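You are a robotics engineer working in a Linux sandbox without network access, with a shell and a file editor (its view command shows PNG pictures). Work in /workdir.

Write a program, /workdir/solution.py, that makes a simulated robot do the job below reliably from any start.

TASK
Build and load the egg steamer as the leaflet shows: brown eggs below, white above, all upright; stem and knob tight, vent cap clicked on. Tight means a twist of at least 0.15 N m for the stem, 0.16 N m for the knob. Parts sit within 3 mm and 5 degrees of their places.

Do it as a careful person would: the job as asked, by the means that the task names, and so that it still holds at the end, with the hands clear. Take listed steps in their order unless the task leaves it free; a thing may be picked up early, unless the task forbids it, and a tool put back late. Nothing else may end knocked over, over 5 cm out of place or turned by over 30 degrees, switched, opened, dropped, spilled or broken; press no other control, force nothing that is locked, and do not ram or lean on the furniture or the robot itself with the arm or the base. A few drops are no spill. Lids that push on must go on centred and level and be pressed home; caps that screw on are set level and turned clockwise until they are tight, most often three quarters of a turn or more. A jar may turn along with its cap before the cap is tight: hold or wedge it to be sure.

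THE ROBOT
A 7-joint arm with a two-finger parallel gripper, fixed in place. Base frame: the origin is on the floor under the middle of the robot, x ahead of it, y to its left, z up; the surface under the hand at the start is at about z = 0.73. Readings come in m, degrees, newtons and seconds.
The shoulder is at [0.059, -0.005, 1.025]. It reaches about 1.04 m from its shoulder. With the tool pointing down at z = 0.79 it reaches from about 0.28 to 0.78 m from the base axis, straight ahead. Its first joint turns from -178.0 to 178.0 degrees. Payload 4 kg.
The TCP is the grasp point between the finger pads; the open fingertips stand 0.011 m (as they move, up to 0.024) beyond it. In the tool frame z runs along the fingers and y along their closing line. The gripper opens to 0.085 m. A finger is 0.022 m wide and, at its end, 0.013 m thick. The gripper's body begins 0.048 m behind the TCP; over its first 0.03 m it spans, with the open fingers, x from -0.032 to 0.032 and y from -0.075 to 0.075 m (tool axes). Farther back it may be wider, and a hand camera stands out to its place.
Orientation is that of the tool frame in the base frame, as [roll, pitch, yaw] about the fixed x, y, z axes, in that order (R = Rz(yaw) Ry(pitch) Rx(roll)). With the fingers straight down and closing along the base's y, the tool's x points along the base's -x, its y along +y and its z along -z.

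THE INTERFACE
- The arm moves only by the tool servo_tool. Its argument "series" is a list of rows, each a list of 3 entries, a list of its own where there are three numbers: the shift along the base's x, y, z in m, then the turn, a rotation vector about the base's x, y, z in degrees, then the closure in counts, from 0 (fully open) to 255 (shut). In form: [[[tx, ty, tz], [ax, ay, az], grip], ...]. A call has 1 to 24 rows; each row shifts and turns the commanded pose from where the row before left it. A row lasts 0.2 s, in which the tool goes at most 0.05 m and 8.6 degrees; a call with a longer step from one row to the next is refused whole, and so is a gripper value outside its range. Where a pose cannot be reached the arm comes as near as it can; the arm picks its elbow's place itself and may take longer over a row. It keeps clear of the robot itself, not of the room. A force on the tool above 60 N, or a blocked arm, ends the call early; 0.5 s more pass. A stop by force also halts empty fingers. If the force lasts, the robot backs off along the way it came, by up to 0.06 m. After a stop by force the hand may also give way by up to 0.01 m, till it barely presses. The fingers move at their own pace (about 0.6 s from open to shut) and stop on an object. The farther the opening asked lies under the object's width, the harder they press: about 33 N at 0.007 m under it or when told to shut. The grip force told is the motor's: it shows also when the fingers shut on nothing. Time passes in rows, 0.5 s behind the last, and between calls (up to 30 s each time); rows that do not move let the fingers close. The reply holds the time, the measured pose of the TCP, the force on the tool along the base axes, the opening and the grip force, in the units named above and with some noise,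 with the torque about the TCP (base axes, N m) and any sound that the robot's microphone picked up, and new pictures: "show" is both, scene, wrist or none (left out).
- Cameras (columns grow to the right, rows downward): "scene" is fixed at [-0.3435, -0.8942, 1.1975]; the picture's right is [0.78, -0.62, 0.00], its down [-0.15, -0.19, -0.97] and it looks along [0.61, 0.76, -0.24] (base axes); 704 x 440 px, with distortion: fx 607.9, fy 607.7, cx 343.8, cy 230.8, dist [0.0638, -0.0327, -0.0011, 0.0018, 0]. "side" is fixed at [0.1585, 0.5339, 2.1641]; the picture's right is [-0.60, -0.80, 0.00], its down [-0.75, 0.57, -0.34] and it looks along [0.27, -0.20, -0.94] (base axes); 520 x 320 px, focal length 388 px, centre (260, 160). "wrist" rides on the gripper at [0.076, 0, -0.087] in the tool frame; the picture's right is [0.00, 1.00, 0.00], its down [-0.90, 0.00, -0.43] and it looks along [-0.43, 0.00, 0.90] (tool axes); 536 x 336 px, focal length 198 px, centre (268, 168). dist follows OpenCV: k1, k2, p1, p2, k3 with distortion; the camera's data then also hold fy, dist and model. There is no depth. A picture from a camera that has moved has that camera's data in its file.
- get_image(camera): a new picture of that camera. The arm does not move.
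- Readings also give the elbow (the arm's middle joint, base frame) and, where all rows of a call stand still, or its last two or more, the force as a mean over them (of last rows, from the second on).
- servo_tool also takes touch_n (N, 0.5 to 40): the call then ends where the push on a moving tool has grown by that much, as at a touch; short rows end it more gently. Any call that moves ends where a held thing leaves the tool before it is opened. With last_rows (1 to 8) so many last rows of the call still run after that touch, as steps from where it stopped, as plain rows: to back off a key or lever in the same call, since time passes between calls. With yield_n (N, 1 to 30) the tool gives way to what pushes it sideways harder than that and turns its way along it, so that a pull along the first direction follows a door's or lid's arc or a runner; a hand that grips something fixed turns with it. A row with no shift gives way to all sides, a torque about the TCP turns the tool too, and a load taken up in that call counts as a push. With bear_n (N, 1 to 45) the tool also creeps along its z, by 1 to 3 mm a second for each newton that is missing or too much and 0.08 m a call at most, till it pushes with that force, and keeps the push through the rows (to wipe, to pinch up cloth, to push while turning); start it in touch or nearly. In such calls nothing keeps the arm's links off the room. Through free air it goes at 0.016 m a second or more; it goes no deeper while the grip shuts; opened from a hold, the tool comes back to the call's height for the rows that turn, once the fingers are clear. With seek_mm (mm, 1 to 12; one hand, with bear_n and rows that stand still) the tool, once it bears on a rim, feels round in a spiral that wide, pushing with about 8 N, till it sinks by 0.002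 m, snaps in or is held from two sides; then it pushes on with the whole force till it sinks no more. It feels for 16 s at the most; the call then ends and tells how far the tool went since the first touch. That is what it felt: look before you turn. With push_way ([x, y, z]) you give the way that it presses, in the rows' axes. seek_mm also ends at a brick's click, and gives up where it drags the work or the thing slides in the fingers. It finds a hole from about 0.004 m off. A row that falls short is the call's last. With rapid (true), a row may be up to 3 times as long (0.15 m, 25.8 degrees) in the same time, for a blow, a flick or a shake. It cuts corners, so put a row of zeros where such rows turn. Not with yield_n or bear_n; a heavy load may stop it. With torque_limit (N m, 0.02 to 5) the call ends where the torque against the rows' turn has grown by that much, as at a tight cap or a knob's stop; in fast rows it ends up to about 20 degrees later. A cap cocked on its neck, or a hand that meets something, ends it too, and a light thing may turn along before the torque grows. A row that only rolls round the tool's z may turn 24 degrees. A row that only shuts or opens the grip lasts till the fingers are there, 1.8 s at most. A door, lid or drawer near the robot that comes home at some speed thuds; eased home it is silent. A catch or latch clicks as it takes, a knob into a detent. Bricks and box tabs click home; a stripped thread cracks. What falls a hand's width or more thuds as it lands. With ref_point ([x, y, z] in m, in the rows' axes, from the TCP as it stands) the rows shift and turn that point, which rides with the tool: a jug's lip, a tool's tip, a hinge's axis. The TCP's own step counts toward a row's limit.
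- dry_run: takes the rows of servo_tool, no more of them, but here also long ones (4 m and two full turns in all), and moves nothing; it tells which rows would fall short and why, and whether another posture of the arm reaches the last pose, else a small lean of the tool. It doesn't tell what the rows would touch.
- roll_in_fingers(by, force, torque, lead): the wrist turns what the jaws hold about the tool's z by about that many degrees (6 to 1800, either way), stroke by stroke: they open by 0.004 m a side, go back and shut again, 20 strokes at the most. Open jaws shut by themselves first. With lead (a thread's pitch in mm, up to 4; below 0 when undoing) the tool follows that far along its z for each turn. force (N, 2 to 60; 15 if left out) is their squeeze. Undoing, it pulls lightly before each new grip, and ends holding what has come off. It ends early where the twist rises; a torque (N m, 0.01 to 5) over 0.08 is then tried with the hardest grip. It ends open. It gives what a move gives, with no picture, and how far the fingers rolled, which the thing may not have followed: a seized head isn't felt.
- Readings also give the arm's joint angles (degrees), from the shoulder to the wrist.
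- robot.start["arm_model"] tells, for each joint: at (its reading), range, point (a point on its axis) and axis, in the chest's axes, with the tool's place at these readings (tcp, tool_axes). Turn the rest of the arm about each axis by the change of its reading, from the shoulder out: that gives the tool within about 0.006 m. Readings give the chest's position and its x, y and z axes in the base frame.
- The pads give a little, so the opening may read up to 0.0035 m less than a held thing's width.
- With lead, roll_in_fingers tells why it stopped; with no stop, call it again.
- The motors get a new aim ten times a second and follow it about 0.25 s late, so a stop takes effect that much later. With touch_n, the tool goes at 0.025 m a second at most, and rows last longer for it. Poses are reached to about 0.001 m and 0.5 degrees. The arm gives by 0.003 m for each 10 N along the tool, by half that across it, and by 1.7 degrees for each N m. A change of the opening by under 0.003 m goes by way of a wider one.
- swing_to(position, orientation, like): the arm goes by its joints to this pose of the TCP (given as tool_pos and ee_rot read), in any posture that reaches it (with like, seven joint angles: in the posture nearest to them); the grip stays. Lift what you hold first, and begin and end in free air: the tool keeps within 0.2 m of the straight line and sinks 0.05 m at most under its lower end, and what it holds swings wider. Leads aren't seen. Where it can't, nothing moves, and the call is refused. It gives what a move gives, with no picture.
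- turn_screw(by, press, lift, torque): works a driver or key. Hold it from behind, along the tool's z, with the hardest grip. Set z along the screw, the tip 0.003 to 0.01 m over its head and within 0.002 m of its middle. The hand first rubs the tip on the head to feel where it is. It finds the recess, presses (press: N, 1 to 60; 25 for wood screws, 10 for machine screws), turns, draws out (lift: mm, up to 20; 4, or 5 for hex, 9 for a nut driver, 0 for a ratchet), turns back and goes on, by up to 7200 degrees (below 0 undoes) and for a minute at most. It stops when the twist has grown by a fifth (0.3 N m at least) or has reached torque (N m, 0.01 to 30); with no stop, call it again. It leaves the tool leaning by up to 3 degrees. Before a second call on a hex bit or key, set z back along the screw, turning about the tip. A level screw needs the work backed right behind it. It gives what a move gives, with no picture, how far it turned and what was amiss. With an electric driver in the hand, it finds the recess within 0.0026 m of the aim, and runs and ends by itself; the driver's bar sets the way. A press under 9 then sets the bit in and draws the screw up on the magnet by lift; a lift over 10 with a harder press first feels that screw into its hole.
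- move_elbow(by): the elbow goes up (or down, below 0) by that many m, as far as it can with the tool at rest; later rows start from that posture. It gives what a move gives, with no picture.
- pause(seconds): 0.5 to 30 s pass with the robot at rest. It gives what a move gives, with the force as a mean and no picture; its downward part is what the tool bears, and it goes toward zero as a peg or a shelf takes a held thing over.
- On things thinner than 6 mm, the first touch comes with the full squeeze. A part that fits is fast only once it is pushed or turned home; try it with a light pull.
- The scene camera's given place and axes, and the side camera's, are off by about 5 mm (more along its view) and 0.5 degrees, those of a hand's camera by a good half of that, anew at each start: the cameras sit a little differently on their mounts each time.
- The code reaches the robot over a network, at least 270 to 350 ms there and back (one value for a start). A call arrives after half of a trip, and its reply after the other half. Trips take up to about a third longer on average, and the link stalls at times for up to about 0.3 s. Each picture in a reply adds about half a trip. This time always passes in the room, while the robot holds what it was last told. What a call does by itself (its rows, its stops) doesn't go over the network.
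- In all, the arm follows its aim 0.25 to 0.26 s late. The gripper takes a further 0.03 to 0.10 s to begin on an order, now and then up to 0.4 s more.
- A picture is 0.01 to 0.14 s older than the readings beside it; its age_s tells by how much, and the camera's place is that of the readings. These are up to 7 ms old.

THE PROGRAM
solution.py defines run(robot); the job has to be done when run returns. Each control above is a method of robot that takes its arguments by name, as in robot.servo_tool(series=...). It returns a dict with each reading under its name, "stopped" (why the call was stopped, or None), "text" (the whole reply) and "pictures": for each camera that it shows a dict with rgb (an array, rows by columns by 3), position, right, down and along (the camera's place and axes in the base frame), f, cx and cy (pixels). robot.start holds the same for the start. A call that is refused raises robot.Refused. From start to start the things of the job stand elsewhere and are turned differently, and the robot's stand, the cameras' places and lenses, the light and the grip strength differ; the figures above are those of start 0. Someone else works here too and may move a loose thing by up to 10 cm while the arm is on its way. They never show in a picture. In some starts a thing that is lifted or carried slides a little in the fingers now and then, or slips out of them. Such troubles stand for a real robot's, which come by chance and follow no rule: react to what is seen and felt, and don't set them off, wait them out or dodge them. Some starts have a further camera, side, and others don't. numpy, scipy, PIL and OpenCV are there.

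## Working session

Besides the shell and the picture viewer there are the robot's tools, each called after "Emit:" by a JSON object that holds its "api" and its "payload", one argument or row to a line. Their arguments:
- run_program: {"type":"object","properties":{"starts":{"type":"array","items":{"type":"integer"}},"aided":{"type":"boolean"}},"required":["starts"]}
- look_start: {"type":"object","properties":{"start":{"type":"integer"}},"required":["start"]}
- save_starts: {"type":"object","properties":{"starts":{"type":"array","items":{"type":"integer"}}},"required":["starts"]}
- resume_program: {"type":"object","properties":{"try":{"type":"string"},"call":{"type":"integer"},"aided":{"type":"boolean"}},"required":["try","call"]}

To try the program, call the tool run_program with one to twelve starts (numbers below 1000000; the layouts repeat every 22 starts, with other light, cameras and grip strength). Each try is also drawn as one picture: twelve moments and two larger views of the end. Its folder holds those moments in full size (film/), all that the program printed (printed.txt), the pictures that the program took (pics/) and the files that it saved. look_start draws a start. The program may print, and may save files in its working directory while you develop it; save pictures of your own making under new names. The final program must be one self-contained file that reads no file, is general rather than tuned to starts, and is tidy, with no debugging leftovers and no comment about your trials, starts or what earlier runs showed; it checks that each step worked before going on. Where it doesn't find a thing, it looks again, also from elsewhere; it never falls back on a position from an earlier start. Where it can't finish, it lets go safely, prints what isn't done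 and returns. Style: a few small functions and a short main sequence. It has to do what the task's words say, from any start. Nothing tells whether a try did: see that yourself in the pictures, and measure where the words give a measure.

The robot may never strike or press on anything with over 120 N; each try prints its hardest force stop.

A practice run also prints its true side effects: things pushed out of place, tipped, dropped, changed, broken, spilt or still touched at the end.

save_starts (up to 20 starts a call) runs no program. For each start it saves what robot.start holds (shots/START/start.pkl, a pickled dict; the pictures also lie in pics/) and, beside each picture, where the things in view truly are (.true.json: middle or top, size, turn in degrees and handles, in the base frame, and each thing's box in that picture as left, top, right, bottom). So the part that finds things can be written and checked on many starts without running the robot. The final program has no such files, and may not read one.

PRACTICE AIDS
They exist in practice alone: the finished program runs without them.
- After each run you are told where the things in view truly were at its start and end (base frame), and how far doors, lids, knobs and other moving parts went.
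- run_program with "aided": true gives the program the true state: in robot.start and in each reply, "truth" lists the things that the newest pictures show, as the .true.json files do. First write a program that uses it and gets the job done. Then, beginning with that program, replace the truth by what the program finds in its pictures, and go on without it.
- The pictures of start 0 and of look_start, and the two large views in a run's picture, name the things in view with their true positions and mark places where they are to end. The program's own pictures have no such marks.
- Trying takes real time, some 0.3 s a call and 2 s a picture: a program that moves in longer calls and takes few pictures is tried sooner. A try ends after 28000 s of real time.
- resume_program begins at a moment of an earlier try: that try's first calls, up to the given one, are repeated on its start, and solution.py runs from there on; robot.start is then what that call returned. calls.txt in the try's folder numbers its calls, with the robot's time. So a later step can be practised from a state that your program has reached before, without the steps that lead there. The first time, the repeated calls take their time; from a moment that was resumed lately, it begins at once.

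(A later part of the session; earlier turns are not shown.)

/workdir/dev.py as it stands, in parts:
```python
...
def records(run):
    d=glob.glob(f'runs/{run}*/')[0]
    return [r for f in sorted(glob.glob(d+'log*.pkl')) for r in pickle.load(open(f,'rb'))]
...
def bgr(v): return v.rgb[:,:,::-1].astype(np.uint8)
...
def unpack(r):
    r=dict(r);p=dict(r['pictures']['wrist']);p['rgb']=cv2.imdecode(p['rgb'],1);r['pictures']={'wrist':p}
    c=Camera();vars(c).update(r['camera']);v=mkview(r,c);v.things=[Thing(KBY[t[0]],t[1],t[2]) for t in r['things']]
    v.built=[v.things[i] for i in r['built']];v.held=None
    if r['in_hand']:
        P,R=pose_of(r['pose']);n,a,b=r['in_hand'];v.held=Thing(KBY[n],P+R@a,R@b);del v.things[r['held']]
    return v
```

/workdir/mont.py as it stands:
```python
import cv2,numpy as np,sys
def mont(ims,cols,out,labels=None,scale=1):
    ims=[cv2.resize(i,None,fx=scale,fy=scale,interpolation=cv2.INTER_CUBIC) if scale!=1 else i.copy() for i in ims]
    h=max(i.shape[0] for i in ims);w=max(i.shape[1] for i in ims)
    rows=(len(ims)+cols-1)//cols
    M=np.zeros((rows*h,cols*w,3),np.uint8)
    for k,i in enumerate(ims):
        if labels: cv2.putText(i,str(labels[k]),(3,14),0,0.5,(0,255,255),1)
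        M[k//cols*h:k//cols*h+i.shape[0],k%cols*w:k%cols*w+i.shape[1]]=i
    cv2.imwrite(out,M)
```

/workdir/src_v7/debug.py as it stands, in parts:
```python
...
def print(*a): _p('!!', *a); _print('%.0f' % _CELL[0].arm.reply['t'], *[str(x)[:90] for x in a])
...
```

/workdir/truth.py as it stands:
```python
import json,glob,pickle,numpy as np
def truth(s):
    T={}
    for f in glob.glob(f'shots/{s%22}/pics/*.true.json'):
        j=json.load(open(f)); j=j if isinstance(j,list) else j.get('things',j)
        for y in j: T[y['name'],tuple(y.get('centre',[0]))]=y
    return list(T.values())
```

Emit:
{"api": "run_program", "payload": {
  "starts": [104,105,106,107,108,109,110,111,112,113,114,124],
  "aided": true
}}

```text
start 104: the program ran to its end; ended at 1946 s after 968 calls; force stops 0; side effects: es vent on the floor; picture: runs/032_start104/film.png
truly, at the start (base frame, m): steamer pan middle [0.515, 0.067, 0.757], turned -89.0 degrees; egg rack middle [0.708, 0.431, 0.741], turned -60.0 degrees; egg rack middle [0.713, 0.215, 0.741], turned -90.0 degrees; large egg middle [0.471, 0.464, 0.765], turned -90.0 degrees; large egg middle [0.471, 0.401, 0.765], turned -90.0 degrees; large egg middle [0.471, 0.338, 0.765], turned -90.0 degrees; large egg middle [0.412, 0.269, 0.758], turned 9.0 degrees; large egg middle [0.593, 0.261, 0.758], turned -1.0 degrees; large egg middle [0.454, 0.545, 0.758], turned -48.0 degrees; large egg middle [0.535, 0.338, 0.765], turned -90.0 degrees; large egg middle [0.535, 0.275, 0.765], turned -90.0 degrees; steamer dome middle [0.65, -0.179, 0.81], turned 170.0 degrees; stem middle [0.446, -0.123, 0.769], turned 28.0 degrees; knob middle [0.468, -0.23, 0.74], turned 111.0 degrees; vent cap middle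 [0.458, -0.294, 0.737], turned 19.0 degrees; egg holder middle [0.503, 0.37, 0.74], turned -90.0 degrees
truly, at the end (base frame, m): steamer pan middle [0.512, 0.069, 0.757], turned -90.0 degrees; egg rack middle [0.511, 0.069, 0.828], turned 2.0 degrees; egg rack middle [0.511, 0.069, 0.761], turned 180.0 degrees; large egg middle [0.473, 0.031, 0.768], turned -8.0 degrees; large egg middle [0.473, 0.107, 0.768], turned -12.0 degrees; large egg middle [0.549, 0.107, 0.768], turned 2.0 degrees; large egg middle [0.549, 0.031, 0.768], turned -15.0 degrees; large egg middle [0.474, 0.03, 0.835], turned -105.0 degrees; large egg middle [0.548, 0.108, 0.835], turned 97.0 degrees; large egg middle [0.55, 0.032, 0.835], turned -7.0 degrees; large egg middle [0.472, 0.106, 0.834], turned -121.0 degrees; steamer dome middle [0.512, 0.068, 0.832], turned 173.0 degrees; stem middle [0.512, 0.069, 0.811], turned 17.0 degrees; knob middle [0.512, 0.069, 0.849], turned 101.0 degrees; vent cap middle [0.215, -0.112, 0.015], turned -39.0 degrees; leaflet middle [0.927, 0.035, 0.863], turned -94.0 degrees
673 Setback: the arm was stopped (stopped in row 9: the held thing left the tool; the commande
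1710 Setback: the arm was stopped (stopped in row 7: the held thing left the tool; the commande
1746 Setback: the vent cap is not to be seen
1813 Setback: not found: vent cap
1877 Setback: not found: vent cap
1942 Setback: not found: vent cap
1942 Not done: vent cap, pressing the vent cap home, checking the dome
wall 2371

start 105: the program ran to its end; ended at 1796 s after 827 calls; force stops 0; side effects: none; picture: runs/032_start105/film.png
truly, at the start (base frame, m): steamer pan middle [0.463, 0.079, 0.757], turned -92.0 degrees; egg rack middle [0.692, 0.434, 0.741], turned 80.0 degrees; egg rack middle [0.693, 0.216, 0.741], turned -84.0 degrees; large egg middle [0.424, 0.454, 0.765], turned -88.0 degrees; large egg middle [0.426, 0.391, 0.765], turned -88.0 degrees; large egg middle [0.428, 0.328, 0.765], turned -88.0 degrees; large egg middle [0.415, 0.532, 0.758], turned 93.0 degrees; large egg middle [0.488, 0.456, 0.765], turned -88.0 degrees; large egg middle [0.363, 0.316, 0.758], turned 92.0 degrees; large egg middle [0.492, 0.33, 0.765], turned -88.0 degrees; large egg middle [0.493, 0.267, 0.765], turned -88.0 degrees; steamer dome middle [0.574, -0.188, 0.81], turned 86.0 degrees; stem middle [0.609, -0.05, 0.769], turned -157.0 degrees; knob middle [0.384, -0.086, 0.74], turned 65.0 degrees; vent cap middle [0.407, -0.282, 0.737], turned 54.0 degrees; leaflet middle [0.905, 0.041, 0.863], turned -90.0 degrees
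truly, at the end (base frame, m): steamer pan middle [0.462, 0.077, 0.757], turned -92.0 degrees; egg rack middle [0.462, 0.077, 0.828], turned 0.0 degrees; egg rack middle [0.462, 0.077, 0.761], turned 178.0 degrees; large egg middle [0.425, 0.116, 0.768], turned 1.0 degrees; large egg middle [0.499, 0.037, 0.768], turned -180.0 degrees; large egg middle [0.502, 0.113, 0.767], turned -81.0 degrees; large egg middle [0.422, 0.04, 0.767], turned 54.0 degrees; large egg middle [0.423, 0.038, 0.835], turned -54.0 degrees; large egg middle [0.423, 0.115, 0.835], turned 36.0 degrees; large egg middle [0.5, 0.115, 0.835], turned 138.0 degrees; large egg middle [0.5, 0.038, 0.835], turned -41.0 degrees; steamer dome middle [0.462, 0.078, 0.832], turned 82.0 degrees; stem middle [0.462, 0.077, 0.811], turned -170.0 degrees; knob middle [0.462, 0.077, 0.849], turned 56.0 degrees; vent cap middle [0.462, 0.078, 0.912], turned 52.0 degrees; leaflet middle [0.905, 0.041, 0.863], turned -90.0 degrees
wall 2037

start 106: the program ran to its end; ended at 1720 s after 802 calls; force stops 0; side effects: none; picture: runs/032_start106/film.png
truly, at the start (base frame, m): steamer pan middle [0.488, 0.13, 0.757], turned -90.0 degrees; egg rack middle [0.711, 0.463, 0.741], turned -90.0 degrees; egg rack middle [0.663, 0.265, 0.741], turned -90.0 degrees; large egg middle [0.586, 0.56, 0.758], turned -96.0 degrees; large egg middle [0.483, 0.577, 0.758], turned -20.0 degrees; large egg middle [0.362, 0.478, 0.758], turned -172.0 degrees; large egg middle [0.365, 0.296, 0.758], turned 15.0 degrees; large egg middle [0.398, 0.58, 0.758], turned 105.0 degrees; large egg middle [0.498, 0.435, 0.765], turned -88.0 degrees; large egg middle [0.5, 0.372, 0.765], turned -88.0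 degrees; large egg middle [0.503, 0.309, 0.765], turned -88.0 degrees; steamer dome middle [0.608, -0.118, 0.81], turned -89.0 degrees; stem middle [0.361, 0.102, 0.769], turned 94.0 degrees; knob middle [0.562, -0.249, 0.74], turned -10.0 degrees; vent cap middle [0.472, -0.142, 0.737], turned -37.0 degrees; egg holder middle [0.467, 0.402, 0.74], turned -88.0 degrees
truly, at the end (base frame, m): steamer pan middle [0.487, 0.129, 0.757], turned -90.0 degrees; egg rack middle [0.487, 0.128, 0.828], turned -179.0 degrees; egg rack middle [0.486, 0.129, 0.761], turned 179.0 degrees; large egg middle [0.448, 0.091, 0.768], turned -88.0 degrees; large egg middle [0.448, 0.167, 0.767], turned -147.0 degrees; large egg middle [0.525, 0.166, 0.768], turned 99.0 degrees; large egg middle [0.524, 0.09, 0.768], turned -13.0 degrees; large egg middle [0.525, 0.167, 0.835], turned 68.0 degrees; large egg middle [0.449, 0.09, 0.835], turned 22.0 degrees; large egg middle [0.526, 0.091, 0.835], turned -42.0 degrees; large egg middle [0.449, 0.166, 0.835], turned -77.0 degrees; steamer dome middle [0.486, 0.127, 0.832], turned -91.0 degrees; stem middle [0.487, 0.129, 0.811], turned 84.0 degrees; knob middle [0.487, 0.129, 0.849], turned -7.0 degrees; vent cap middle [0.486, 0.127, 0.912], turned -38.0 degrees; leaflet middle [0.891, 0.071, 0.863], turned -90.0 degrees
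wall 2125

start 107: the program ran to its end; ended at 1729 s after 765 calls; force stops 0; side effects: none; picture: runs/032_start107/film.png
truly, at the start (base frame, m): steamer pan middle [0.488, 0.13, 0.757], turned -90.0 degrees; egg rack middle [0.638, 0.46, 0.741], turned -90.0 degrees; egg rack middle [0.663, 0.265, 0.741], turned -90.0 degrees; large egg middle [0.434, 0.509, 0.765], turned -89.0 degrees; large egg middle [0.435, 0.446, 0.765], turned -89.0 degrees; large egg middle [0.435, 0.383, 0.765], turned -89.0 degrees; large egg middle [0.363, 0.377, 0.758], turned -175.0 degrees; large egg middle [0.363, 0.491, 0.758], turned 175.0 degrees; large egg middle [0.488, 0.587, 0.758], turned -54.0 degrees; large egg middle [0.633, 0.605, 0.758], turned -154.0 degrees; large egg middle [0.5, 0.321, 0.765], turned -89.0 degrees; steamer dome middle [0.633, -0.126, 0.81], turned -158.0 degrees; stem middle [0.357, 0.035, 0.769], turned -41.0 degrees; knob middle [0.619, 0.044, 0.74], turned 23.0 degrees; vent cap middle [0.441, -0.092, 0.737], turned 106.0 degrees; egg holder middle [0.467, 0.415, 0.74], turned -89.0 degrees
truly, at the end (base frame, m): steamer pan middle [0.487, 0.13, 0.757], turned -90.0 degrees; egg rack middle [0.487, 0.13, 0.828], turned -1.0 degrees; egg rack middle [0.486, 0.13, 0.761], turned 179.0 degrees; large egg middle [0.448, 0.092, 0.768], turned -89.0 degrees; large egg middle [0.449, 0.168, 0.768], turned -15.0 degrees; large egg middle [0.525, 0.167, 0.768], turned -90.0 degrees; large egg middle [0.524, 0.091, 0.767], turned 168.0 degrees; large egg middle [0.524, 0.091, 0.834], turned 146.0 degrees; large egg middle [0.448, 0.092, 0.835], turned -66.0 degrees; large egg middle [0.526, 0.167, 0.835],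 turned 39.0 degrees; large egg middle [0.45, 0.169, 0.835], turned -176.0 degrees; steamer dome middle [0.487, 0.13, 0.832], turned -158.0 degrees; stem middle [0.487, 0.13, 0.811], turned -54.0 degrees; knob middle [0.487, 0.13, 0.849], turned 10.0 degrees; vent cap middle [0.487, 0.13, 0.912], turned 105.0 degrees; leaflet middle [0.877, 0.135, 0.863], turned -93.0 degrees
wall 1976

start 108: the program ran to its end; ended at 1772 s after 857 calls; force stops 0; side effects: none; picture: runs/032_start108/film.png
truly, at the start (base frame, m): steamer pan middle [0.488, 0.13, 0.757], turned -90.0 degrees; egg rack middle [0.677, 0.447, 0.741], turned -90.0 degrees; egg rack middle [0.663, 0.265, 0.741], turned -90.0 degrees; large egg middle [0.404, 0.566, 0.758], turned -94.0 degrees; large egg middle [0.544, 0.509, 0.758], turned 176.0 degrees; large egg middle [0.406, 0.368, 0.765], turned -90.0 degrees; large egg middle [0.406, 0.305, 0.765], turned -90.0 degrees; large egg middle [0.47, 0.493, 0.765], turned -90.0 degrees; large egg middle [0.474, 0.572, 0.758], turned -5.0 degrees; large egg middle [0.659, 0.582, 0.758], turned 137.0 degrees; large egg middle [0.642, 0.106, 0.758], turned 85.0 degrees; steamer dome middle [0.624, -0.137, 0.81], turned 57.0 degrees; stem middle [0.361, -0.02, 0.769], turned -84.0 degrees; knob middle [0.431, -0.053, 0.74], turned -138.0 degrees; vent cap middle [0.391, -0.143, 0.737], turned 171.0 degrees; blue dishcloth middle [0.586, -0.369, 0.753]
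truly, at the end (base frame, m): steamer pan middle [0.487, 0.128, 0.757], turned -90.0 degrees; egg rack middle [0.487, 0.128, 0.828], turned 0.0 degrees; egg rack middle [0.486, 0.128, 0.761], turned 180.0 degrees; large egg middle [0.448, 0.166, 0.768], turned 166.0 degrees; large egg middle [0.448, 0.09, 0.767], turned 169.0 degrees; large egg middle [0.524, 0.089, 0.768], turned 159.0 degrees; large egg middle [0.525, 0.166, 0.767], turned -101.0 degrees; large egg middle [0.525, 0.09, 0.835], turned -45.0 degrees; large egg middle [0.449, 0.09, 0.835], turned -13.0 degrees; large egg middle [0.525, 0.167, 0.835], turned -13.0 degrees; large egg middle [0.448, 0.166, 0.835], turned 67.0 degrees; steamer dome middle [0.486, 0.127, 0.832], turned 62.0 degrees; stem middle [0.487, 0.128, 0.811], turned -93.0 degrees; knob middle [0.487, 0.128, 0.849], turned -151.0 degrees; vent cap middle [0.486, 0.127, 0.912], turned 168.0 degrees; leaflet middle [0.907, 0.092, 0.863], turned -90.0 degrees
1463 Setback: the arm was stopped (stopped in row 2: the held thing left the tool; the commande
wall 2069

start 109: the program ran to its end; ended at 2366 s after 1120 calls; force stops 0; side effects: none; picture: runs/032_start109/film.png
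truly, at the start (base frame, m): steamer pan middle [0.518, 0.092, 0.757], turned -84.0 degrees; egg rack middle [0.759, 0.429, 0.741], turned 98.0 degrees; egg rack middle [0.727, 0.208, 0.741], turned -97.0 degrees; large egg middle [0.498, 0.532, 0.758], turned -4.0 degrees; large egg middle [0.609, 0.554, 0.758], turned 153.0 degrees; large egg middle [0.621, 0.366, 0.758], turned 24.0 degrees; large egg middle [0.471, 0.275, 0.765], turned -90.0 degrees; large egg middle [0.423, 0.527, 0.758], turned 64.0 degrees; large egg middle [0.396, 0.458, 0.758], turned -1.0 degrees; large egg middle [0.412, 0.348, 0.758], turned 7.0 degrees; large egg middle [0.609, 0.455, 0.758], turned 1.0 degrees; steamer dome middle [0.611, -0.228, 0.81], turned -91.0 degrees; stem middle [0.449, -0.188, 0.769], turned 177.0 degrees; knob middle [0.597, -0.1, 0.74], turned -15.0 degrees; vent cap middle [0.67, 0.07, 0.737], turned -47.0 degrees; egg holder middle [0.503, 0.37, 0.74], turned -90.0 degrees
truly, at the end (base frame, m): steamer pan middle [0.517, 0.095, 0.757], turned -85.0 degrees; egg rack middle [0.518, 0.095, 0.828], turned 94.0 degrees; egg rack middle [0.517, 0.096, 0.761], turned -176.0 degrees; large egg middle [0.557, 0.06, 0.767], turned 38.0 degrees; large egg middle [0.481, 0.055, 0.767], turned 128.0 degrees; large egg middle [0.476, 0.131, 0.768], turned 30.0 degrees; large egg middle [0.552, 0.137, 0.767], turned -75.0 degrees; large egg middle [0.482, 0.054, 0.835], turned 56.0 degrees; large egg middle [0.476, 0.13, 0.835], turned 87.0 degrees; large egg middle [0.559, 0.06, 0.834], turned 61.0 degrees; large egg middle [0.553, 0.136, 0.835], turned 67.0 degrees; steamer dome middle [0.518, 0.096, 0.832], turned -88.0 degrees; stem middle [0.517, 0.095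, 0.811], turned -147.0 degrees; knob middle [0.517, 0.095, 0.849], turned -20.0 degrees; vent cap middle [0.518, 0.096, 0.912], turned -51.0 degrees; leaflet middle [0.946, 0.1, 0.863], turned -93.0 degrees
573 Setback: the brown egg is not where it was
wall 2780

start 110: the program ran to its end; ended at 1610 s after 748 calls; force stops 0; side effects: none; picture: runs/032_start110/film.png
truly, at the start (base frame, m): steamer pan middle [0.513, 0.086, 0.757], turned -91.0 degrees; egg rack middle [0.704, 0.484, 0.741], turned 83.0 degrees; egg rack middle [0.723, 0.237, 0.741], turned -92.0 degrees; large egg middle [0.471, 0.464, 0.765], turned -90.0 degrees; large egg middle [0.471, 0.401, 0.765], turned -90.0 degrees; large egg middle [0.471, 0.338, 0.765], turned -90.0 degrees; large egg middle [0.471, 0.275, 0.765], turned -90.0 degrees; large egg middle [0.493, 0.522, 0.758], turned -179.0 degrees; large egg middle [0.535, 0.401, 0.765], turned -90.0 degrees; large egg middle [0.409, 0.496, 0.758], turned 82.0 degrees; large egg middle [0.535, 0.275, 0.765], turned -90.0 degrees; steamer dome middle [0.693, -0.197, 0.81], turned -113.0 degrees; stem middle [0.446, -0.108, 0.769], turned -54.0 degrees; knob middle [0.652, 0.037, 0.74], turned -69.0 degrees; vent cap middle [0.527, -0.177, 0.737], turned 175.0 degrees; egg holder middle [0.503, 0.37, 0.74], turned -90.0 degrees
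truly, at the end (base frame, m): steamer pan middle [0.513, 0.088, 0.757], turned -92.0 degrees; egg rack middle [0.513, 0.089, 0.828], turned -3.0 degrees; egg rack middle [0.513, 0.089, 0.761], turned 178.0 degrees; large egg middle [0.473, 0.052, 0.767], turned -148.0 degrees; large egg middle [0.55, 0.049, 0.768], turned -16.0 degrees; large egg middle [0.552, 0.125, 0.768], turned -88.0 degrees; large egg middle [0.476, 0.128, 0.768], turned -89.0 degrees; large egg middle [0.474, 0.052, 0.835], turned -166.0 degrees; large egg middle [0.553, 0.125, 0.835], turned 151.0 degrees; large egg middle [0.477, 0.129, 0.835], turned -5.0 degrees; large egg middle [0.549, 0.049, 0.835], turned 1.0 degrees; steamer dome middle [0.513, 0.088, 0.832], turned -108.0 degrees; stem middle [0.513, 0.088, 0.811], turned -69.0 degrees; knob middle [0.513, 0.088, 0.849], turned -83.0 degrees; vent cap middle [0.513, 0.088, 0.913], turned 171.0 degrees; leaflet middle [0.938, 0.036, 0.863], turned -88.0 degrees
wall 1894

start 111: the program ran to its end; ended at 2399 s after 1133 calls; force stops 0; side effects: none; picture: runs/032_start111/film.png
truly, at the start (base frame, m): steamer pan middle [0.563, 0.116, 0.757], turned -94.0 degrees; egg rack middle [0.816, 0.478, 0.741], turned -30.0 degrees; egg rack middle [0.786, 0.233, 0.741], turned -92.0 degrees; large egg middle [0.471, 0.588, 0.758], turned -90.0 degrees; large egg middle [0.46, 0.45, 0.758], turned -179.0 degrees; large egg middle [0.548, 0.385, 0.765], turned -96.0 degrees; large egg middle [0.541, 0.322, 0.765], turned -96.0 degrees; large egg middle [0.539, 0.606, 0.758], turned 113.0 degrees; large egg middle [0.641, 0.582, 0.758], turned 0.0 degrees; large egg middle [0.611, 0.378, 0.765],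 turned -96.0 degrees; large egg middle [0.444, 0.53, 0.751], turned 79.0 degrees; steamer dome middle [0.71, -0.146, 0.81], turned -7.0 degrees; stem middle [0.738, 0.008, 0.769], turned -150.0 degrees; knob middle [0.524, -0.058, 0.74], turned -152.0 degrees; vent cap middle [0.555, -0.133, 0.737], turned -52.0 degrees; egg holder middle [0.583, 0.413, 0.74], turned -96.0 degrees
truly, at the end (base frame, m): steamer pan middle [0.564, 0.115, 0.757], turned -94.0 degrees; egg rack middle [0.564, 0.114, 0.828], turned -4.0 degrees; egg rack middle [0.564, 0.114, 0.761], turned -4.0 degrees; large egg middle [0.523, 0.079, 0.767], turned -106.0 degrees; large egg middle [0.529, 0.155, 0.767], turned 74.0 degrees; large egg middle [0.599, 0.073, 0.767], turned -173.0 degrees; large egg middle [0.605, 0.15, 0.767], turned -106.0 degrees; large egg middle [0.523, 0.079, 0.835], turned -180.0 degrees; large egg middle [0.605, 0.15, 0.835], turned -169.0 degrees; large egg middle [0.529, 0.155, 0.834], turned -173.0 degrees; large egg middle [0.6, 0.073, 0.835], turned 33.0 degrees; steamer dome middle [0.566, 0.114, 0.832], turned -7.0 degrees; stem middle [0.564, 0.115, 0.811], turned -162.0 degrees; knob middle [0.564, 0.115, 0.849], turned 178.0 degrees; vent cap middle [0.566, 0.114, 0.912], turned -57.0 degrees; leaflet middle [0.985, 0.085, 0.863], turned -90.0 degrees
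600 Setback: the arm was stopped (stopped in row 2: the held thing left the tool; the commande
1035 Setback: the fingers did not get the rack
1725 Setback: the arm was stopped (stopped in row 2: the held thing left the tool; the commande
1780 Setback: the arm was stopped (stopped in row 1: the held thing left the tool; the commande
wall 2636

start 112: the program ran to its end; ended at 1738 s after 819 calls; force stops 0; side effects: none; picture: runs/032_start112/film.png
truly, at the start (base frame, m): steamer pan middle [0.538, 0.08, 0.757], turned -90.0 degrees; egg rack middle [0.8, 0.421, 0.741], turned -9.0 degrees; egg rack middle [0.713, 0.215, 0.741], turned -90.0 degrees; large egg middle [0.392, 0.437, 0.758], turned 167.0 degrees; large egg middle [0.481, 0.382, 0.765], turned -85.0 degrees; large egg middle [0.411, 0.247, 0.758], turned -96.0 degrees; large egg middle [0.493, 0.257, 0.765], turned -85.0 degrees; large egg middle [0.541, 0.527, 0.758], turned -120.0 degrees; large egg middle [0.545, 0.388, 0.765], turned -85.0 degrees; large egg middle [0.551, 0.325, 0.765], turned -85.0 degrees; large egg middle [0.557, 0.263, 0.765], turned -85.0 degrees; steamer dome middle [0.621, -0.185, 0.81], turned -123.0 degrees; stem middle [0.441, -0.23, 0.769], turned 34.0 degrees; knob middle [0.404, 0.004, 0.74], turned -89.0 degrees; vent cap middle [0.44, -0.124, 0.737], turned 11.0 degrees; egg holder middle [0.516, 0.354, 0.74], turned -85.0 degrees
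truly, at the end (base frame, m): steamer pan middle [0.54, 0.083, 0.757], turned -90.0 degrees; egg rack middle [0.54, 0.083, 0.828], turned -91.0 degrees; egg rack middle [0.541, 0.082, 0.761], turned -1.0 degrees; large egg middle [0.503, 0.121, 0.767], turned 123.0 degrees; large egg middle [0.502, 0.045, 0.767], turned -80.0 degrees; large egg middle [0.578, 0.043, 0.767], turned -125.0 degrees; large egg middle [0.579, 0.12, 0.767], turned -57.0 degrees; large egg middle [0.501, 0.045, 0.835], turned -106.0 degrees; large egg middle [0.578, 0.121, 0.835], turned 155.0 degrees; large egg middle [0.502, 0.122, 0.834], turned -35.0 degrees; large egg middle [0.577, 0.044, 0.835], turned -42.0 degrees; steamer dome middle [0.54, 0.083, 0.832], turned -125.0 degrees; stem middle [0.54, 0.083, 0.811], turned 20.0 degrees; knob middle [0.54, 0.083, 0.849], turned -118.0 degrees; vent cap middle [0.54, 0.083, 0.912], turned 6.0 degrees; leaflet middle [0.934, 0.058, 0.863], turned -95.0 degrees
wall 2208

start 113: the program ran to its end; ended at 1691 s after 793 calls; force stops 0; side effects: none; picture: runs/032_start113/film.png
truly, at the start (base frame, m): steamer pan middle [0.488, 0.13, 0.757], turned -90.0 degrees; egg rack middle [0.714, 0.526, 0.741], turned 120.0 degrees; egg rack middle [0.669, 0.261, 0.741], turned -89.0 degrees; large egg middle [0.429, 0.504, 0.765], turned -91.0 degrees; large egg middle [0.515, 0.587, 0.758], turned 40.0 degrees; large egg middle [0.428, 0.378, 0.765], turned -91.0 degrees; large egg middle [0.427, 0.315, 0.765], turned -91.0 degrees; large egg middle [0.359, 0.42, 0.758], turned 2.0 degrees; large egg middle [0.492, 0.441, 0.765], turned -91.0 degrees; large egg middle [0.492, 0.378, 0.765], turned -91.0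 degrees; large egg middle [0.491, 0.315, 0.765], turned -91.0 degrees; steamer dome middle [0.596, -0.17, 0.81], turned 180.0 degrees; stem middle [0.36, 0.032, 0.769], turned 69.0 degrees; knob middle [0.409, -0.121, 0.74], turned -1.0 degrees; vent cap middle [0.534, -0.036, 0.737], turned -129.0 degrees; egg holder middle [0.46, 0.41, 0.74], turned -91.0 degrees
truly, at the end (base frame, m): steamer pan middle [0.487, 0.128, 0.757], turned -90.0 degrees; egg rack middle [0.486, 0.128, 0.828], turned -177.0 degrees; egg rack middle [0.487, 0.127, 0.761], turned 180.0 degrees; large egg middle [0.525, 0.089, 0.767], turned 168.0 degrees; large egg middle [0.449, 0.09, 0.768], turned 19.0 degrees; large egg middle [0.526, 0.165, 0.767], turned -79.0 degrees; large egg middle [0.449, 0.166, 0.768], turned -88.0 degrees; large egg middle [0.447, 0.164, 0.834], turned -31.0 degrees; large egg middle [0.523, 0.168, 0.834], turned 149.0 degrees; large egg middle [0.45, 0.088, 0.835], turned -52.0 degrees; large egg middle [0.526, 0.091, 0.834], turned -54.0 degrees; steamer dome middle [0.488, 0.128, 0.832], turned 176.0 degrees; stem middle [0.487, 0.128, 0.811], turned 63.0 degrees; knob middle [0.487, 0.128, 0.849], turned -9.0 degrees; vent cap middle [0.488, 0.128, 0.912], turned -116.0 degrees; leaflet middle [0.888, 0.062, 0.863], turned -85.0 degrees
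wall 1950

start 114: the program ran to its end; ended at 1125 s after 637 calls; force stops 0; side effects: es egg1 on the floor; picture: runs/032_start114/film.png
truly, at the start (base frame, m): steamer pan middle [0.519, 0.094, 0.757], turned -88.0 degrees; egg rack middle [0.722, 0.45, 0.741], turned 70.0 degrees; egg rack middle [0.751, 0.115, 0.741], turned -93.0 degrees; large egg middle [0.471, 0.464, 0.765], turned -90.0 degrees; large egg middle [0.412, 0.475, 0.758], turned -176.0 degrees; large egg middle [0.471, 0.338, 0.765], turned -90.0 degrees; large egg middle [0.471, 0.275, 0.765], turned -90.0 degrees; large egg middle [0.533, 0.536, 0.758], turned -97.0 degrees; large egg middle [0.535, 0.401, 0.765], turned -90.0 degrees; large egg middle [0.398, 0.341, 0.758], turned 108.0 degrees; large egg middle [0.535, 0.275, 0.765], turned -90.0 degrees; steamer dome middle [0.69, -0.178, 0.81], turned 106.0 degrees; stem middle [0.491, -0.088, 0.769], turned 39.0 degrees; knob middle [0.547, -0.115, 0.74], turned 2.0 degrees; vent cap middle [0.448, -0.178, 0.737], turned 175.0 degrees
truly, at the end (base frame, m): steamer pan middle [0.518, 0.093, 0.757], turned -88.0 degrees; egg rack middle [0.722, 0.45, 0.741], turned 70.0 degrees; egg rack middle [0.517, 0.093, 0.761], turned -178.0 degrees; large egg middle [0.477, 0.13, 0.768], turned -28.0 degrees; large egg middle [0.658, -0.268, 0.021], turned -144.0 degrees; large egg middle [0.553, 0.133, 0.768], turned -92.0 degrees; large egg middle [0.556, 0.057, 0.768], turned -92.0 degrees; large egg middle [0.533, 0.536, 0.758], turned -97.0 degrees; large egg middle [0.531, 0.396, 0.765], turned -88.0 degrees; large egg middle [0.398, 0.341, 0.758], turned 108.0 degrees; large egg middle [0.534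, 0.27, 0.765], turned -88.0 degrees; steamer dome middle [0.69, -0.178, 0.81], turned 106.0 degrees; stem middle [0.518, 0.093, 0.811], turned 32.0 degrees; knob middle [0.547, -0.115, 0.74], turned 2.0 degrees; vent cap middle [0.448, -0.178, 0.737], turned 175.0 degrees; blue dishcloth middle [0.636, -0.419, 0.753]
132 Setback: the arm was stopped (stopped in row 9: the held thing left the tool; the commande
637 Setback: the arm was stopped (stopped in row 1: the held thing left the tool; the commande
673 Setback: the brown egg is not to be seen
810 Setback: not found: brown egg
888 Setback: not found: brown egg
965 Setback: not found: brown egg
1043 Setback: not found: brown egg
1121 Setback: not found: brown egg
1121 Not done: brown eggs, upper rack, lining up the upper rack, knob, tightening the knob, white eggs, d
wall 1166

start 124: the program ran to its end; ended at 1847 s after 851 calls; force stops 0; side effects: none; picture: runs/032_start124/film.png
truly, at the start (base frame, m): steamer pan middle [0.294, -0.311, 0.757], turned -139.0 degrees; egg rack middle [0.766, -0.275, 0.741], turned 69.0 degrees; egg rack middle [0.515, -0.352, 0.741], turned -135.0 degrees; large egg middle [0.601, -0.136, 0.758], turned 30.0 degrees; large egg middle [0.542, 0.069, 0.758], turned -102.0 degrees; large egg middle [0.422, -0.092, 0.765], turned -132.0 degrees; large egg middle [0.401, -0.469, 0.758], turned 7.0 degrees; large egg middle [0.554, -0.042, 0.765], turned -132.0 degrees; large egg middle [0.511, -0.088, 0.765], turned -132.0 degrees; large egg middle [0.662, -0.045, 0.758], turned 143.0 degrees; large egg middle [0.469, -0.135, 0.765], turned 37.0 degrees; steamer dome middle [0.236, -0.627, 0.81], turned -148.0 degrees; stem middle [-0.01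, -0.557, 0.769], turned -115.0 degrees; knob middle [0.108, -0.48, 0.74], turned -70.0 degrees; vent cap middle [-0.008, -0.488, 0.737], turned -93.0 degrees; egg holder middle [0.466, -0.09, 0.74], turned -132.0 degrees
truly, at the end (base frame, m): steamer pan middle [0.294, -0.311, 0.757], turned -139.0 degrees; egg rack middle [0.294, -0.311, 0.828], turned -47.0 degrees; egg rack middle [0.294, -0.311, 0.761], turned -139.0 degrees; large egg middle [0.298, -0.257, 0.767], turned 74.0 degrees; large egg middle [0.29, -0.365, 0.768], turned -114.0 degrees; large egg middle [0.348, -0.315, 0.767], turned -128.0 degrees; large egg middle [0.24, -0.307, 0.768], turned -99.0 degrees; large egg middle [0.348, -0.313, 0.835], turned -83.0 degrees; large egg middle [0.24, -0.309, 0.835], turned 169.0 degrees; large egg middle [0.292, -0.365, 0.835], turned 114.0 degrees; large egg middle [0.296, -0.258, 0.835], turned 67.0 degrees; steamer dome middle [0.295, -0.312, 0.832], turned -151.0 degrees; stem middle [0.294, -0.311, 0.811], turned -128.0 degrees; knob middle [0.294, -0.311, 0.849], turned -73.0 degrees; vent cap middle [0.295, -0.312, 0.912], turned -99.0 degrees; leaflet middle [0.52, -0.697, 0.863], turned -135.0 degrees
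264 Setback: the arm was stopped (stopped in row 21: the held thing left the tool; the command
1337 Setback: the arm was stopped (stopped in row 3: the held thing left the tool; the commande
wall 2062
```

```bash
cd /workdir && for s in 104 114; do echo == $s; sed 's/ q \[[^]]*\]//' runs/032_start$s/trace.txt | grep -n -B12 -A12 "held thing left" | grep -v "!!" | cut -c1-210 | tail -27; done; echo; grep -h -A0 "held thing left" runs/0{22,28,29,31,32}_*/trace.txt | grep '#' | sed 's/ q \[[^]]*\]//' | cut -c1-170
```

```text
== 104
493- 681.5 > seat_egg brown egg
--
1213-1689.6      #780 st 21  [0.4589, -0.2927, 0.9609] F [0.3, -0.2, -0.5] Mz 0.02 w 0.0463 0.0 
1214-1694.6      #781 st 5  [0.4574, -0.2934, 0.8166] F [-0.1, 0.5, 0.1] Mz 0.0 w 0.0463 0.1 
1215-1696.5    pic 165 reach
1216-1696.5   fit confirm 1v 1t q 0.93 vent cap [ 0.4579 -0.2939  0.7297] tilt 0.0@0 yaw 1.2 TRUE [0.458, -0.294, 0.737] yaw 19.0 tilt 0
1217-1696.5   fit confirm 3v 1t q 0.90 vent cap [ 0.4578 -0.294   0.7297] tilt 0.0@0 yaw 1.5 TRUE [0.458, -0.294, 0.737] yaw 19.0 tilt 0
1218-1696.5      #783 st 15 {'touch_n': 5} [0.4574, -0.2931, 0.7591] F [0.2, 0.0, -0.1] Mz -0.02 w 0.0463 0.1 
1219-1701.0      #784 st 1  [0.4576, -0.2946, 0.7562] F [-0.5, -0.6, -1.1] Mz -0.02 w 0.0463 0.0 
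1220-1702.0      #785 st 1  [0.4585, -0.295, 0.7563] F [0.8, -0.2, -0.8] Mz 0.02 w 0.0463 0.0 
1221-1703.1      #786 st 1  [0.4577, -0.2943, 0.7563] F [0.1, -0.2, 0.2] Mz 0.02 w 0.0463 0.0 
1222-1704.2      #787 st 1  [0.4578, -0.2946, 0.7568] F [-0.4, -0.5, 2.2] Mz -0.02 w 0.0297 23.3 ['mean force: [-0.02, 0.16, 1.59]']
1223-1706.0      #788 st 2  [0.4552, -0.2948, 0.8184] F [-0.1, 1.4, 0.0] Mz -0.02 w 0.0297 23.2 
1224-1707.3   place heading 50 tilt 0 1.0 seat [0.5122 0.0685 0.9047]
1225:1707.3      #789 st 20  [0.4586, -0.296, 0.9813] F [0.1, 0.0, 0.3] Mz 0.02 w 0.0227 0.1 ['heard: thud, thud', 'stopped in row 7: the held thing left the tool']
1227-1709.5 > recover
1228-1709.5      #790 st 1  [0.4585, -0.296, 0.9807] F [0.3, 0.7, 0.8] Mz 0.02 w 0.0327 0.0 ['mean force: [0.3, 0.01, -0.03]']
1229-1710.8 > locate vent cap
1230-1710.8      #791 st 22  [0.5055, -0.162, 0.962] F [1.3, 1.1, 0.2] Mz 0.05 w 0.0327 0.1 
1231-1716.0      #792 st 1  [0.507, -0.1621, 0.9609] F [0.0, -0.6, -1.1] Mz 0.01 w 0.0327 0.0 
1232-1717.1    pic 166 locate
1233-1717.1      #794 st 11  [0.3446, -0.3786, 0.9619] F [-0.6, 0.1, 0.9] Mz -0.01 w 0.0327 0.1 
1234-1720.6      #795 st 1  [0.3433, -0.3805, 0.9604] F [0.0, 0.2, 0.3] Mz -0.03 w 0.0327 0.1 
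1235-1721.7    pic 167 locate
1236-1721.7   fit update 2v 1t q 0.06 vent cap [ 0.4613 -0.3001  0.6998] tilt 0.1@-120 yaw 1.5 TRUE [0.218, -0.112, 0.015] yaw -12.0 tilt 82
1237-1721.7   search vent cap []
1238-1721.7      #797 st 17  [0.3479, -0.2069, 0.9612] F [-0.1, -0.1, 0.4] Mz 0.01 w 0.0327 0.0 
== 114
95- 140.5 > locate pan
--
454- 620.9   fit confirm 1v 1t q 0.96 brown egg [0.4109 0.4758 0.7558] tilt 1.9@-95 yaw -1.3 TRUE [0.412, 0.475, 0.758] yaw -176.0 tilt 0
455- 620.9   fit confirm 3v 1t q 0.90 brown egg [0.4113 0.4756 0.7551] tilt 2.4@-93 yaw -1.5 TRUE [0.412, 0.475, 0.758] yaw -176.0 tilt 0
456- 620.9      #309 st 15 {'touch_n': 5} [0.4119, 0.4766, 0.7703] F [0.6, 0.2, 0.2] Mz 0.01 w 0.0591 0.0 
457- 625.2      #310 st 1  [0.4121, 0.4766, 0.7694] F [0.3, 1.4, 3.2] Mz 0.02 w 0.0595 0.8 
458- 626.2      #311 st 1  [0.4115, 0.4758, 0.7693] F [0.7, 0.5, 3.0] Mz 0.0 w 0.0595 1.5 
459- 627.2      #312 st 1  [0.4119, 0.4766, 0.7686] F [-0.3, 0.2, 6.9] Mz 0.01 w 0.0602 1.3 
460- 628.3      #313 st 1  [0.4118, 0.4766, 0.7685] F [-0.5, 1.2, 7.6] Mz -0.04 w 0.0602 2.4 
461- 629.3      #314 st 1  [0.4117, 0.4765, 0.7683] F [0.9, 0.7, 8.6] Mz 0.03 w 0.0602 2.1 
462- 630.3      #315 st 1  [0.4117, 0.4765, 0.7684] F [0.3, 1.2, 7.3] Mz -0.02 w 0.0602 2.5 
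463- 631.3      #316 st 1  [0.4114, 0.4761, 0.7683] F [0.7, 1.2, 8.2] Mz 0.03 w 0.0602 2.8 
464- 632.3      #317 st 1  [0.4121, 0.4764, 0.7716] F [1.3, 2.5, 12.3] Mz -0.04 w 0.0426 16.7 ['mean force: [0.8, 1.47, 12.25]']
465- 634.2      #318 st 2  [0.4103, 0.4714, 0.8211] F [0.3, -0.2, -0.8] Mz 0.0 w 0.0382 0.1 
466: 635.9      #319 st 1  [0.4106, 0.4718, 0.8209] F [-0.5, 0.0, 0.2] Mz -0.01 w 0.0382 0.1 ['heard: thud', 'stopped in row 1: the held thing left the tool']
468- 636.9 > recover
469- 636.9      #320 st 1  [0.4106, 0.4719, 0.8212] F [0.0, 0.8, 0.2] Mz 0.03 w 0.0484 0.1 ['mean force: [-0.08, -0.25, 0.14]']
470- 638.1      #321 st 2  [0.4106, 0.472, 0.8814] F [0.5, -0.6, -1.6] Mz -0.02 w 0.0484 0.2 
471- 639.3 > locate brown egg
472- 639.3      #322 st 21  [0.2797, 0.5134, 0.9393] F [0.0, -0.8, -0.1] Mz -0.01 w 0.0484 0.1 
473- 644.3      #323 st 1  [0.28, 0.5144, 0.9392] F [-0.3, -0.9, -0.5] Mz 0.06 w 0.0484 0.1 
474- 645.3    pic 71 locate
475- 645.3      #325 st 10  [0.4899, 0.3597, 0.939] F [-0.4, 0.4, 0.8] Mz 0.03 w 0.0484 0.1 
476- 648.6      #326 st 1  [0.4885, 0.36, 0.9401] F [0.1, -0.5, -1.0] Mz 0.06 w 0.0484 0.1 
477- 649.6    pic 72 locate
478- 649.6   fit update 2v 1t q 0.09 brown egg [0.4158 0.4703 0.7006] tilt 8.9@-23 yaw -1.2 TRUE [0.466, 0.457, 0.765] yaw -89.0 tilt 1
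479- 649.6   search brown egg []

1625.4      #703 st 23  [0.4176, 0.3545, 1.1019] F [-0.8, 1.6, -0.8] Mz -0.02 w 0.0235 0.0 ['heard: thud', 'stopped in row 18: the held thing left the tool']
 450.0      #186 st 2  [0.4213, 0.3257, 0.8346] F [1.0, 0.3, 0.5] Mz -0.02 w 0.0379 0.0 ['stopped in row 2: the held thing left the tool']
 655.1      #276 st 2  [0.4151, 0.5303, 0.8293] F [0.0, -0.6, 0.9] Mz 0.02 w 0.0379 0.0 ['stopped in row 2: the held thing left the tool']
1851.3      #802 st 11  [0.564, -0.1913, 1.1023] F [0.3, -0.9, 0.2] Mz -0.02 w 0.024 0.3 ['stopped in row 8: the held thing left the tool']
1095.5      #454 st 23  [0.4998, 0.3147, 0.9553] F [0.3, 0.5, 0.7] Mz 0.03 w 0.0377 0.0 ['heard: thud', 'stopped in row 8: the held thing left the tool']
 747.9      #340 st 3  [0.4287, 0.5065, 0.8346] F [0.4, 0.7, 0.4] Mz 0.0 w 0.0383 0.2 ['stopped in row 3: the held thing left the tool']
1908.4      #823 st 2  [0.5697, -0.1666, 0.944] F [0.9, 0.3, -1.0] Mz 0.0 w 0.0232 0.1 ['stopped in row 2: the held thing left the tool']
1398.7      #638 st 3  [0.5636, 0.57, 0.8319] F [0.2, -0.3, 0.7] Mz -0.01 w 0.0377 0.0 ['stopped in row 3: the held thing left the tool']
1771.8      #819 st 3  [0.7483, -0.1122, 0.9472] F [-0.9, 0.3, 0.3] Mz 0.03 w 0.0227 0.1 ['stopped in row 3: the held thing left the tool']
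 698.2      #345 st 2  [0.4711, 0.4647, 0.8361] F [0.0, -1.5, 0.1] Mz 0.03 w 0.0385 0.1 ['stopped in row 2: the held thing left the tool']
 670.1      #320 st 22  [0.4917, 0.4207, 0.9541] F [1.7, -1.1, -1.2] Mz -0.01 w 0.0384 0.1 ['heard: thud', 'stopped in row 9: the held thing left the tool']
1707.3      #789 st 20  [0.4586, -0.296, 0.9813] F [0.1, 0.0, 0.3] Mz 0.02 w 0.0227 0.1 ['heard: thud, thud', 'stopped in row 7: the held thing left the tool']
1460.9      #682 st 2  [0.6893, -0.0864, 0.9478] F [-0.9, 0.6, -0.7] Mz 0.0 w 0.0237 0.1 ['stopped in row 2: the held thing left the tool']
 598.0      #275 st 2  [0.4611, 0.45, 0.8267] F [0.4, -0.5, 0.4] Mz 0.02 w 0.038 0.0 ['stopped in row 2: the held thing left the tool']
1722.6      #767 st 2  [0.5394, 0.5987, 0.832] F [0.2, -0.3, -0.5] Mz 0.0 w 0.0378 0.0 ['stopped in row 2: the held thing left the tool']
1777.8      #797 st 24  [0.4733, 0.5975, 0.8277] F [0.6, 0.1, 1.0] Mz -0.04 w 0.0378 0.1 ['stopped in row 1: the held thing left the tool']
 129.1      #69 st 24  [0.7164, 0.1154, 0.9693] F [0.0, 0.7, 0.1] Mz -0.02 w 0.0181 0.1 ['heard: thud', 'stopped in row 9: the held thing left the tool']
 635.9      #319 st 1  [0.4106, 0.4718, 0.8209] F [-0.5, 0.0, 0.2] Mz -0.01 w 0.0382 0.1 ['heard: thud', 'stopped in row 1: the held thing left the tool']
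 259.1      #134 st 22  [0.279, -0.3427, 0.9869] F [-0.7, -0.7, 0.8] Mz 0.02 w 0.0138 0.1 ['heard: thud', 'stopped in row 21: the held thing left the tool']
1334.3      #578 st 3  [0.5106, -0.0889, 0.8356] F [0.6, 0.2, 0.0] Mz -0.01 w 0.0374 0.6 ['stopped in row 3: the held thing left the tool']
```

View /workdir/runs/032_start114/film.png

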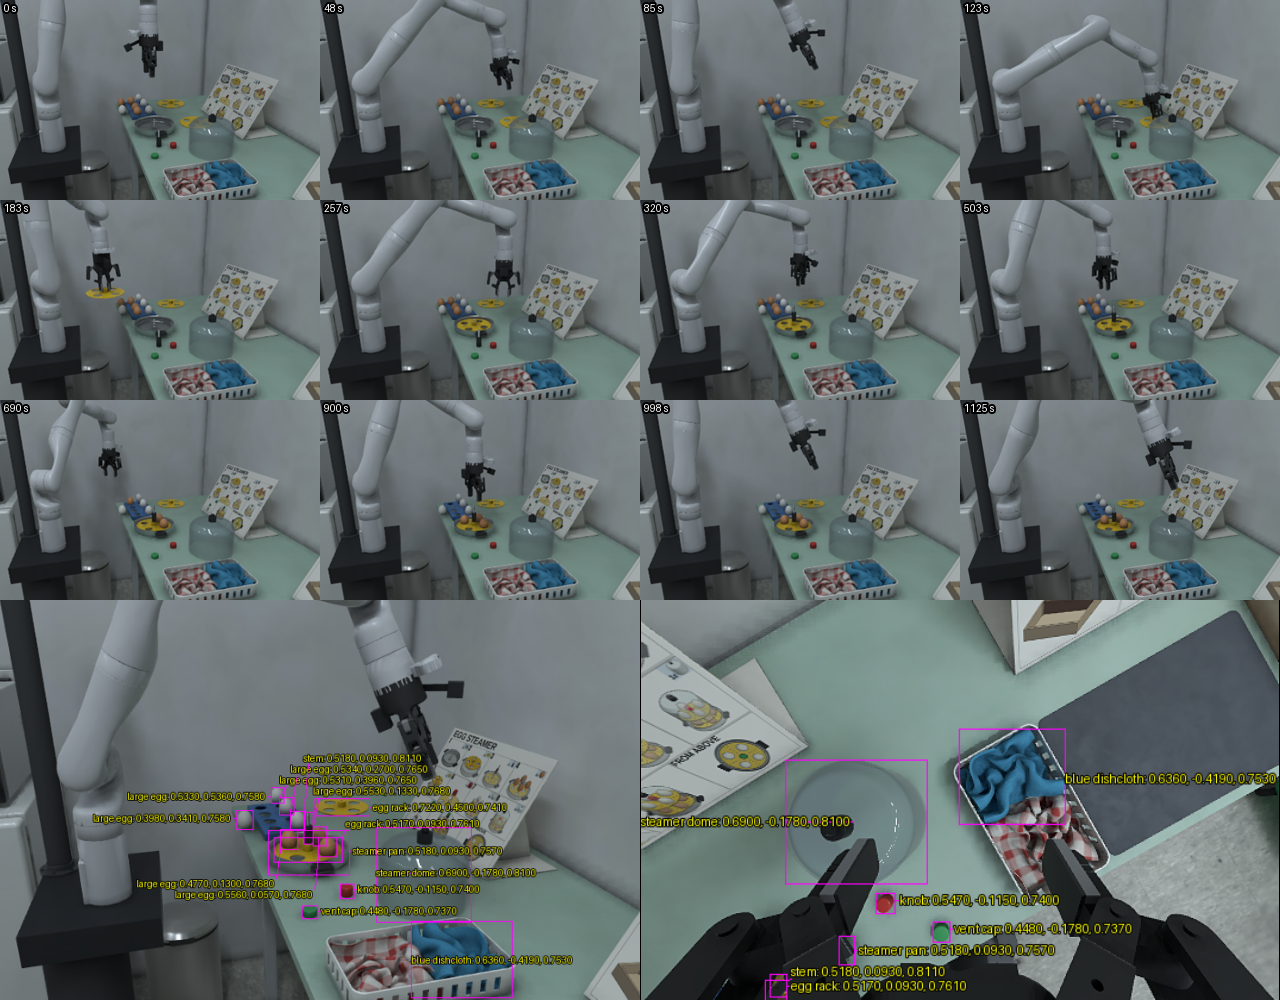

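```bash
cd /workdir && sed 's/ q \[[^]]*\]//' runs/032_start114/trace.txt | sed -n 432,455p | cut -c1-200; cat > t38.py <<'EOF'
from dev import *
R=records('032_start114')
ims=[]
for i in (68,69,70,72):
    v=unpack(R[i]);im=cv2.resize(bgr(v),None,fx=1.4,fy=1.4,interpolation=cv2.INTER_CUBIC);cv2.putText(im,str(i),(5,20),0,.7,(0,0,255),2);ims.append(im)
cv2.imwrite('v/a.png',np.vstack([np.hstack(ims[:2]),np.hstack(ims[2:])]))
print([t for t in R[70]['truth'] if 'holder' in t['name']])
EOF
python3 t38.py
```

```text
 591.8 > locate rack
 591.8      #293 st 13  [0.4469, 0.1919, 0.9394] F [0.1, -0.3, 0.2] Mz 0.0 w 0.0591 0.0 
 595.2      #294 st 1  [0.4465, 0.1909, 0.9388] F [0.3, 0.2, -0.1] Mz -0.01 w 0.0591 0.1 
 596.2    pic 66 locate
 596.2      #296 st 9  [0.4918, -0.0236, 0.9405] F [0.3, 0.1, 0.3] Mz 0.02 w 0.0591 0.1 
 599.5      #297 st 1  [0.4911, -0.0224, 0.9385] F [0.8, -0.3, -0.8] Mz 0.02 w 0.0591 0.1 
 600.5    pic 67 locate
 600.5   fit update 2v 5t q 0.66 rack [0.5165 0.0939 0.7495] tilt 0.0@0 yaw 2.2 TRUE [0.517, 0.093, 0.761] yaw -178.0 tilt 0
 600.5 > locate brown egg
 600.5      #299 st 24  [0.2952, 0.5006, 0.9381] F [0.4, 0.3, 0.6] Mz 0.01 w 0.0591 0.1 
 606.7      #300 st 1  [0.2952, 0.5003, 0.9388] F [0.8, 0.4, -0.2] Mz -0.03 w 0.0591 0.0 
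 607.7    pic 68 locate
 607.7      #302 st 9  [0.4679, 0.3725, 0.9396] F [0.6, -0.5, -0.7] Mz 0.02 w 0.0591 0.0 
 611.0      #303 st 1  [0.4682, 0.372, 0.9391] F [-0.6, -0.2, 0.4] Mz 0.02 w 0.0591 0.1 
 612.0    pic 69 locate
 612.0   fit update 2v 1t q 0.90 brown egg [0.4115 0.4756 0.7554] tilt 2.1@-88 yaw -1.2 TRUE [0.412, 0.475, 0.758] yaw -176.0 tilt 0
 612.0   grasp heading 89 tilt 0
 612.0 > reach brown egg
 612.0      #305 st 1  [0.4684, 0.3716, 0.9389] F [-1.0, 0.0, 0.1] Mz 0.05 w 0.0591 0.1 ['mean force: [-0.02, -0.08, -0.27]']
 614.5      #306 st 20  [0.4112, 0.4759, 0.9404] F [-0.2, 0.3, -0.2] Mz 0.01 w 0.0591 0.1 
 619.3      #307 st 4  [0.4119, 0.4742, 0.8275] F [-0.1, 0.0, -0.4] Mz 0.04 w 0.0591 0.0 
 620.9    pic 70 reach
 620.9   fit confirm 1v 1t q 0.96 brown egg [0.4109 0.4758 0.7558] tilt 1.9@-95 yaw -1.3 TRUE [0.412, 0.475, 0.758] yaw -176.0 tilt 0
 620.9   fit confirm 3v 1t q 0.90 brown egg [0.4113 0.4756 0.7551] tilt 2.4@-93 yaw -1.5 TRUE [0.412, 0.475, 0.758] yaw -176.0 tilt 0
[{'name': 'egg holder', 'centre': [0.503, 0.37, 0.74], 'size': [0.258, 0.134, 0.02], 'yaw': -90.0, 'tilt': 0, 'foot_top_z': [0.73, 0.75]}]
```

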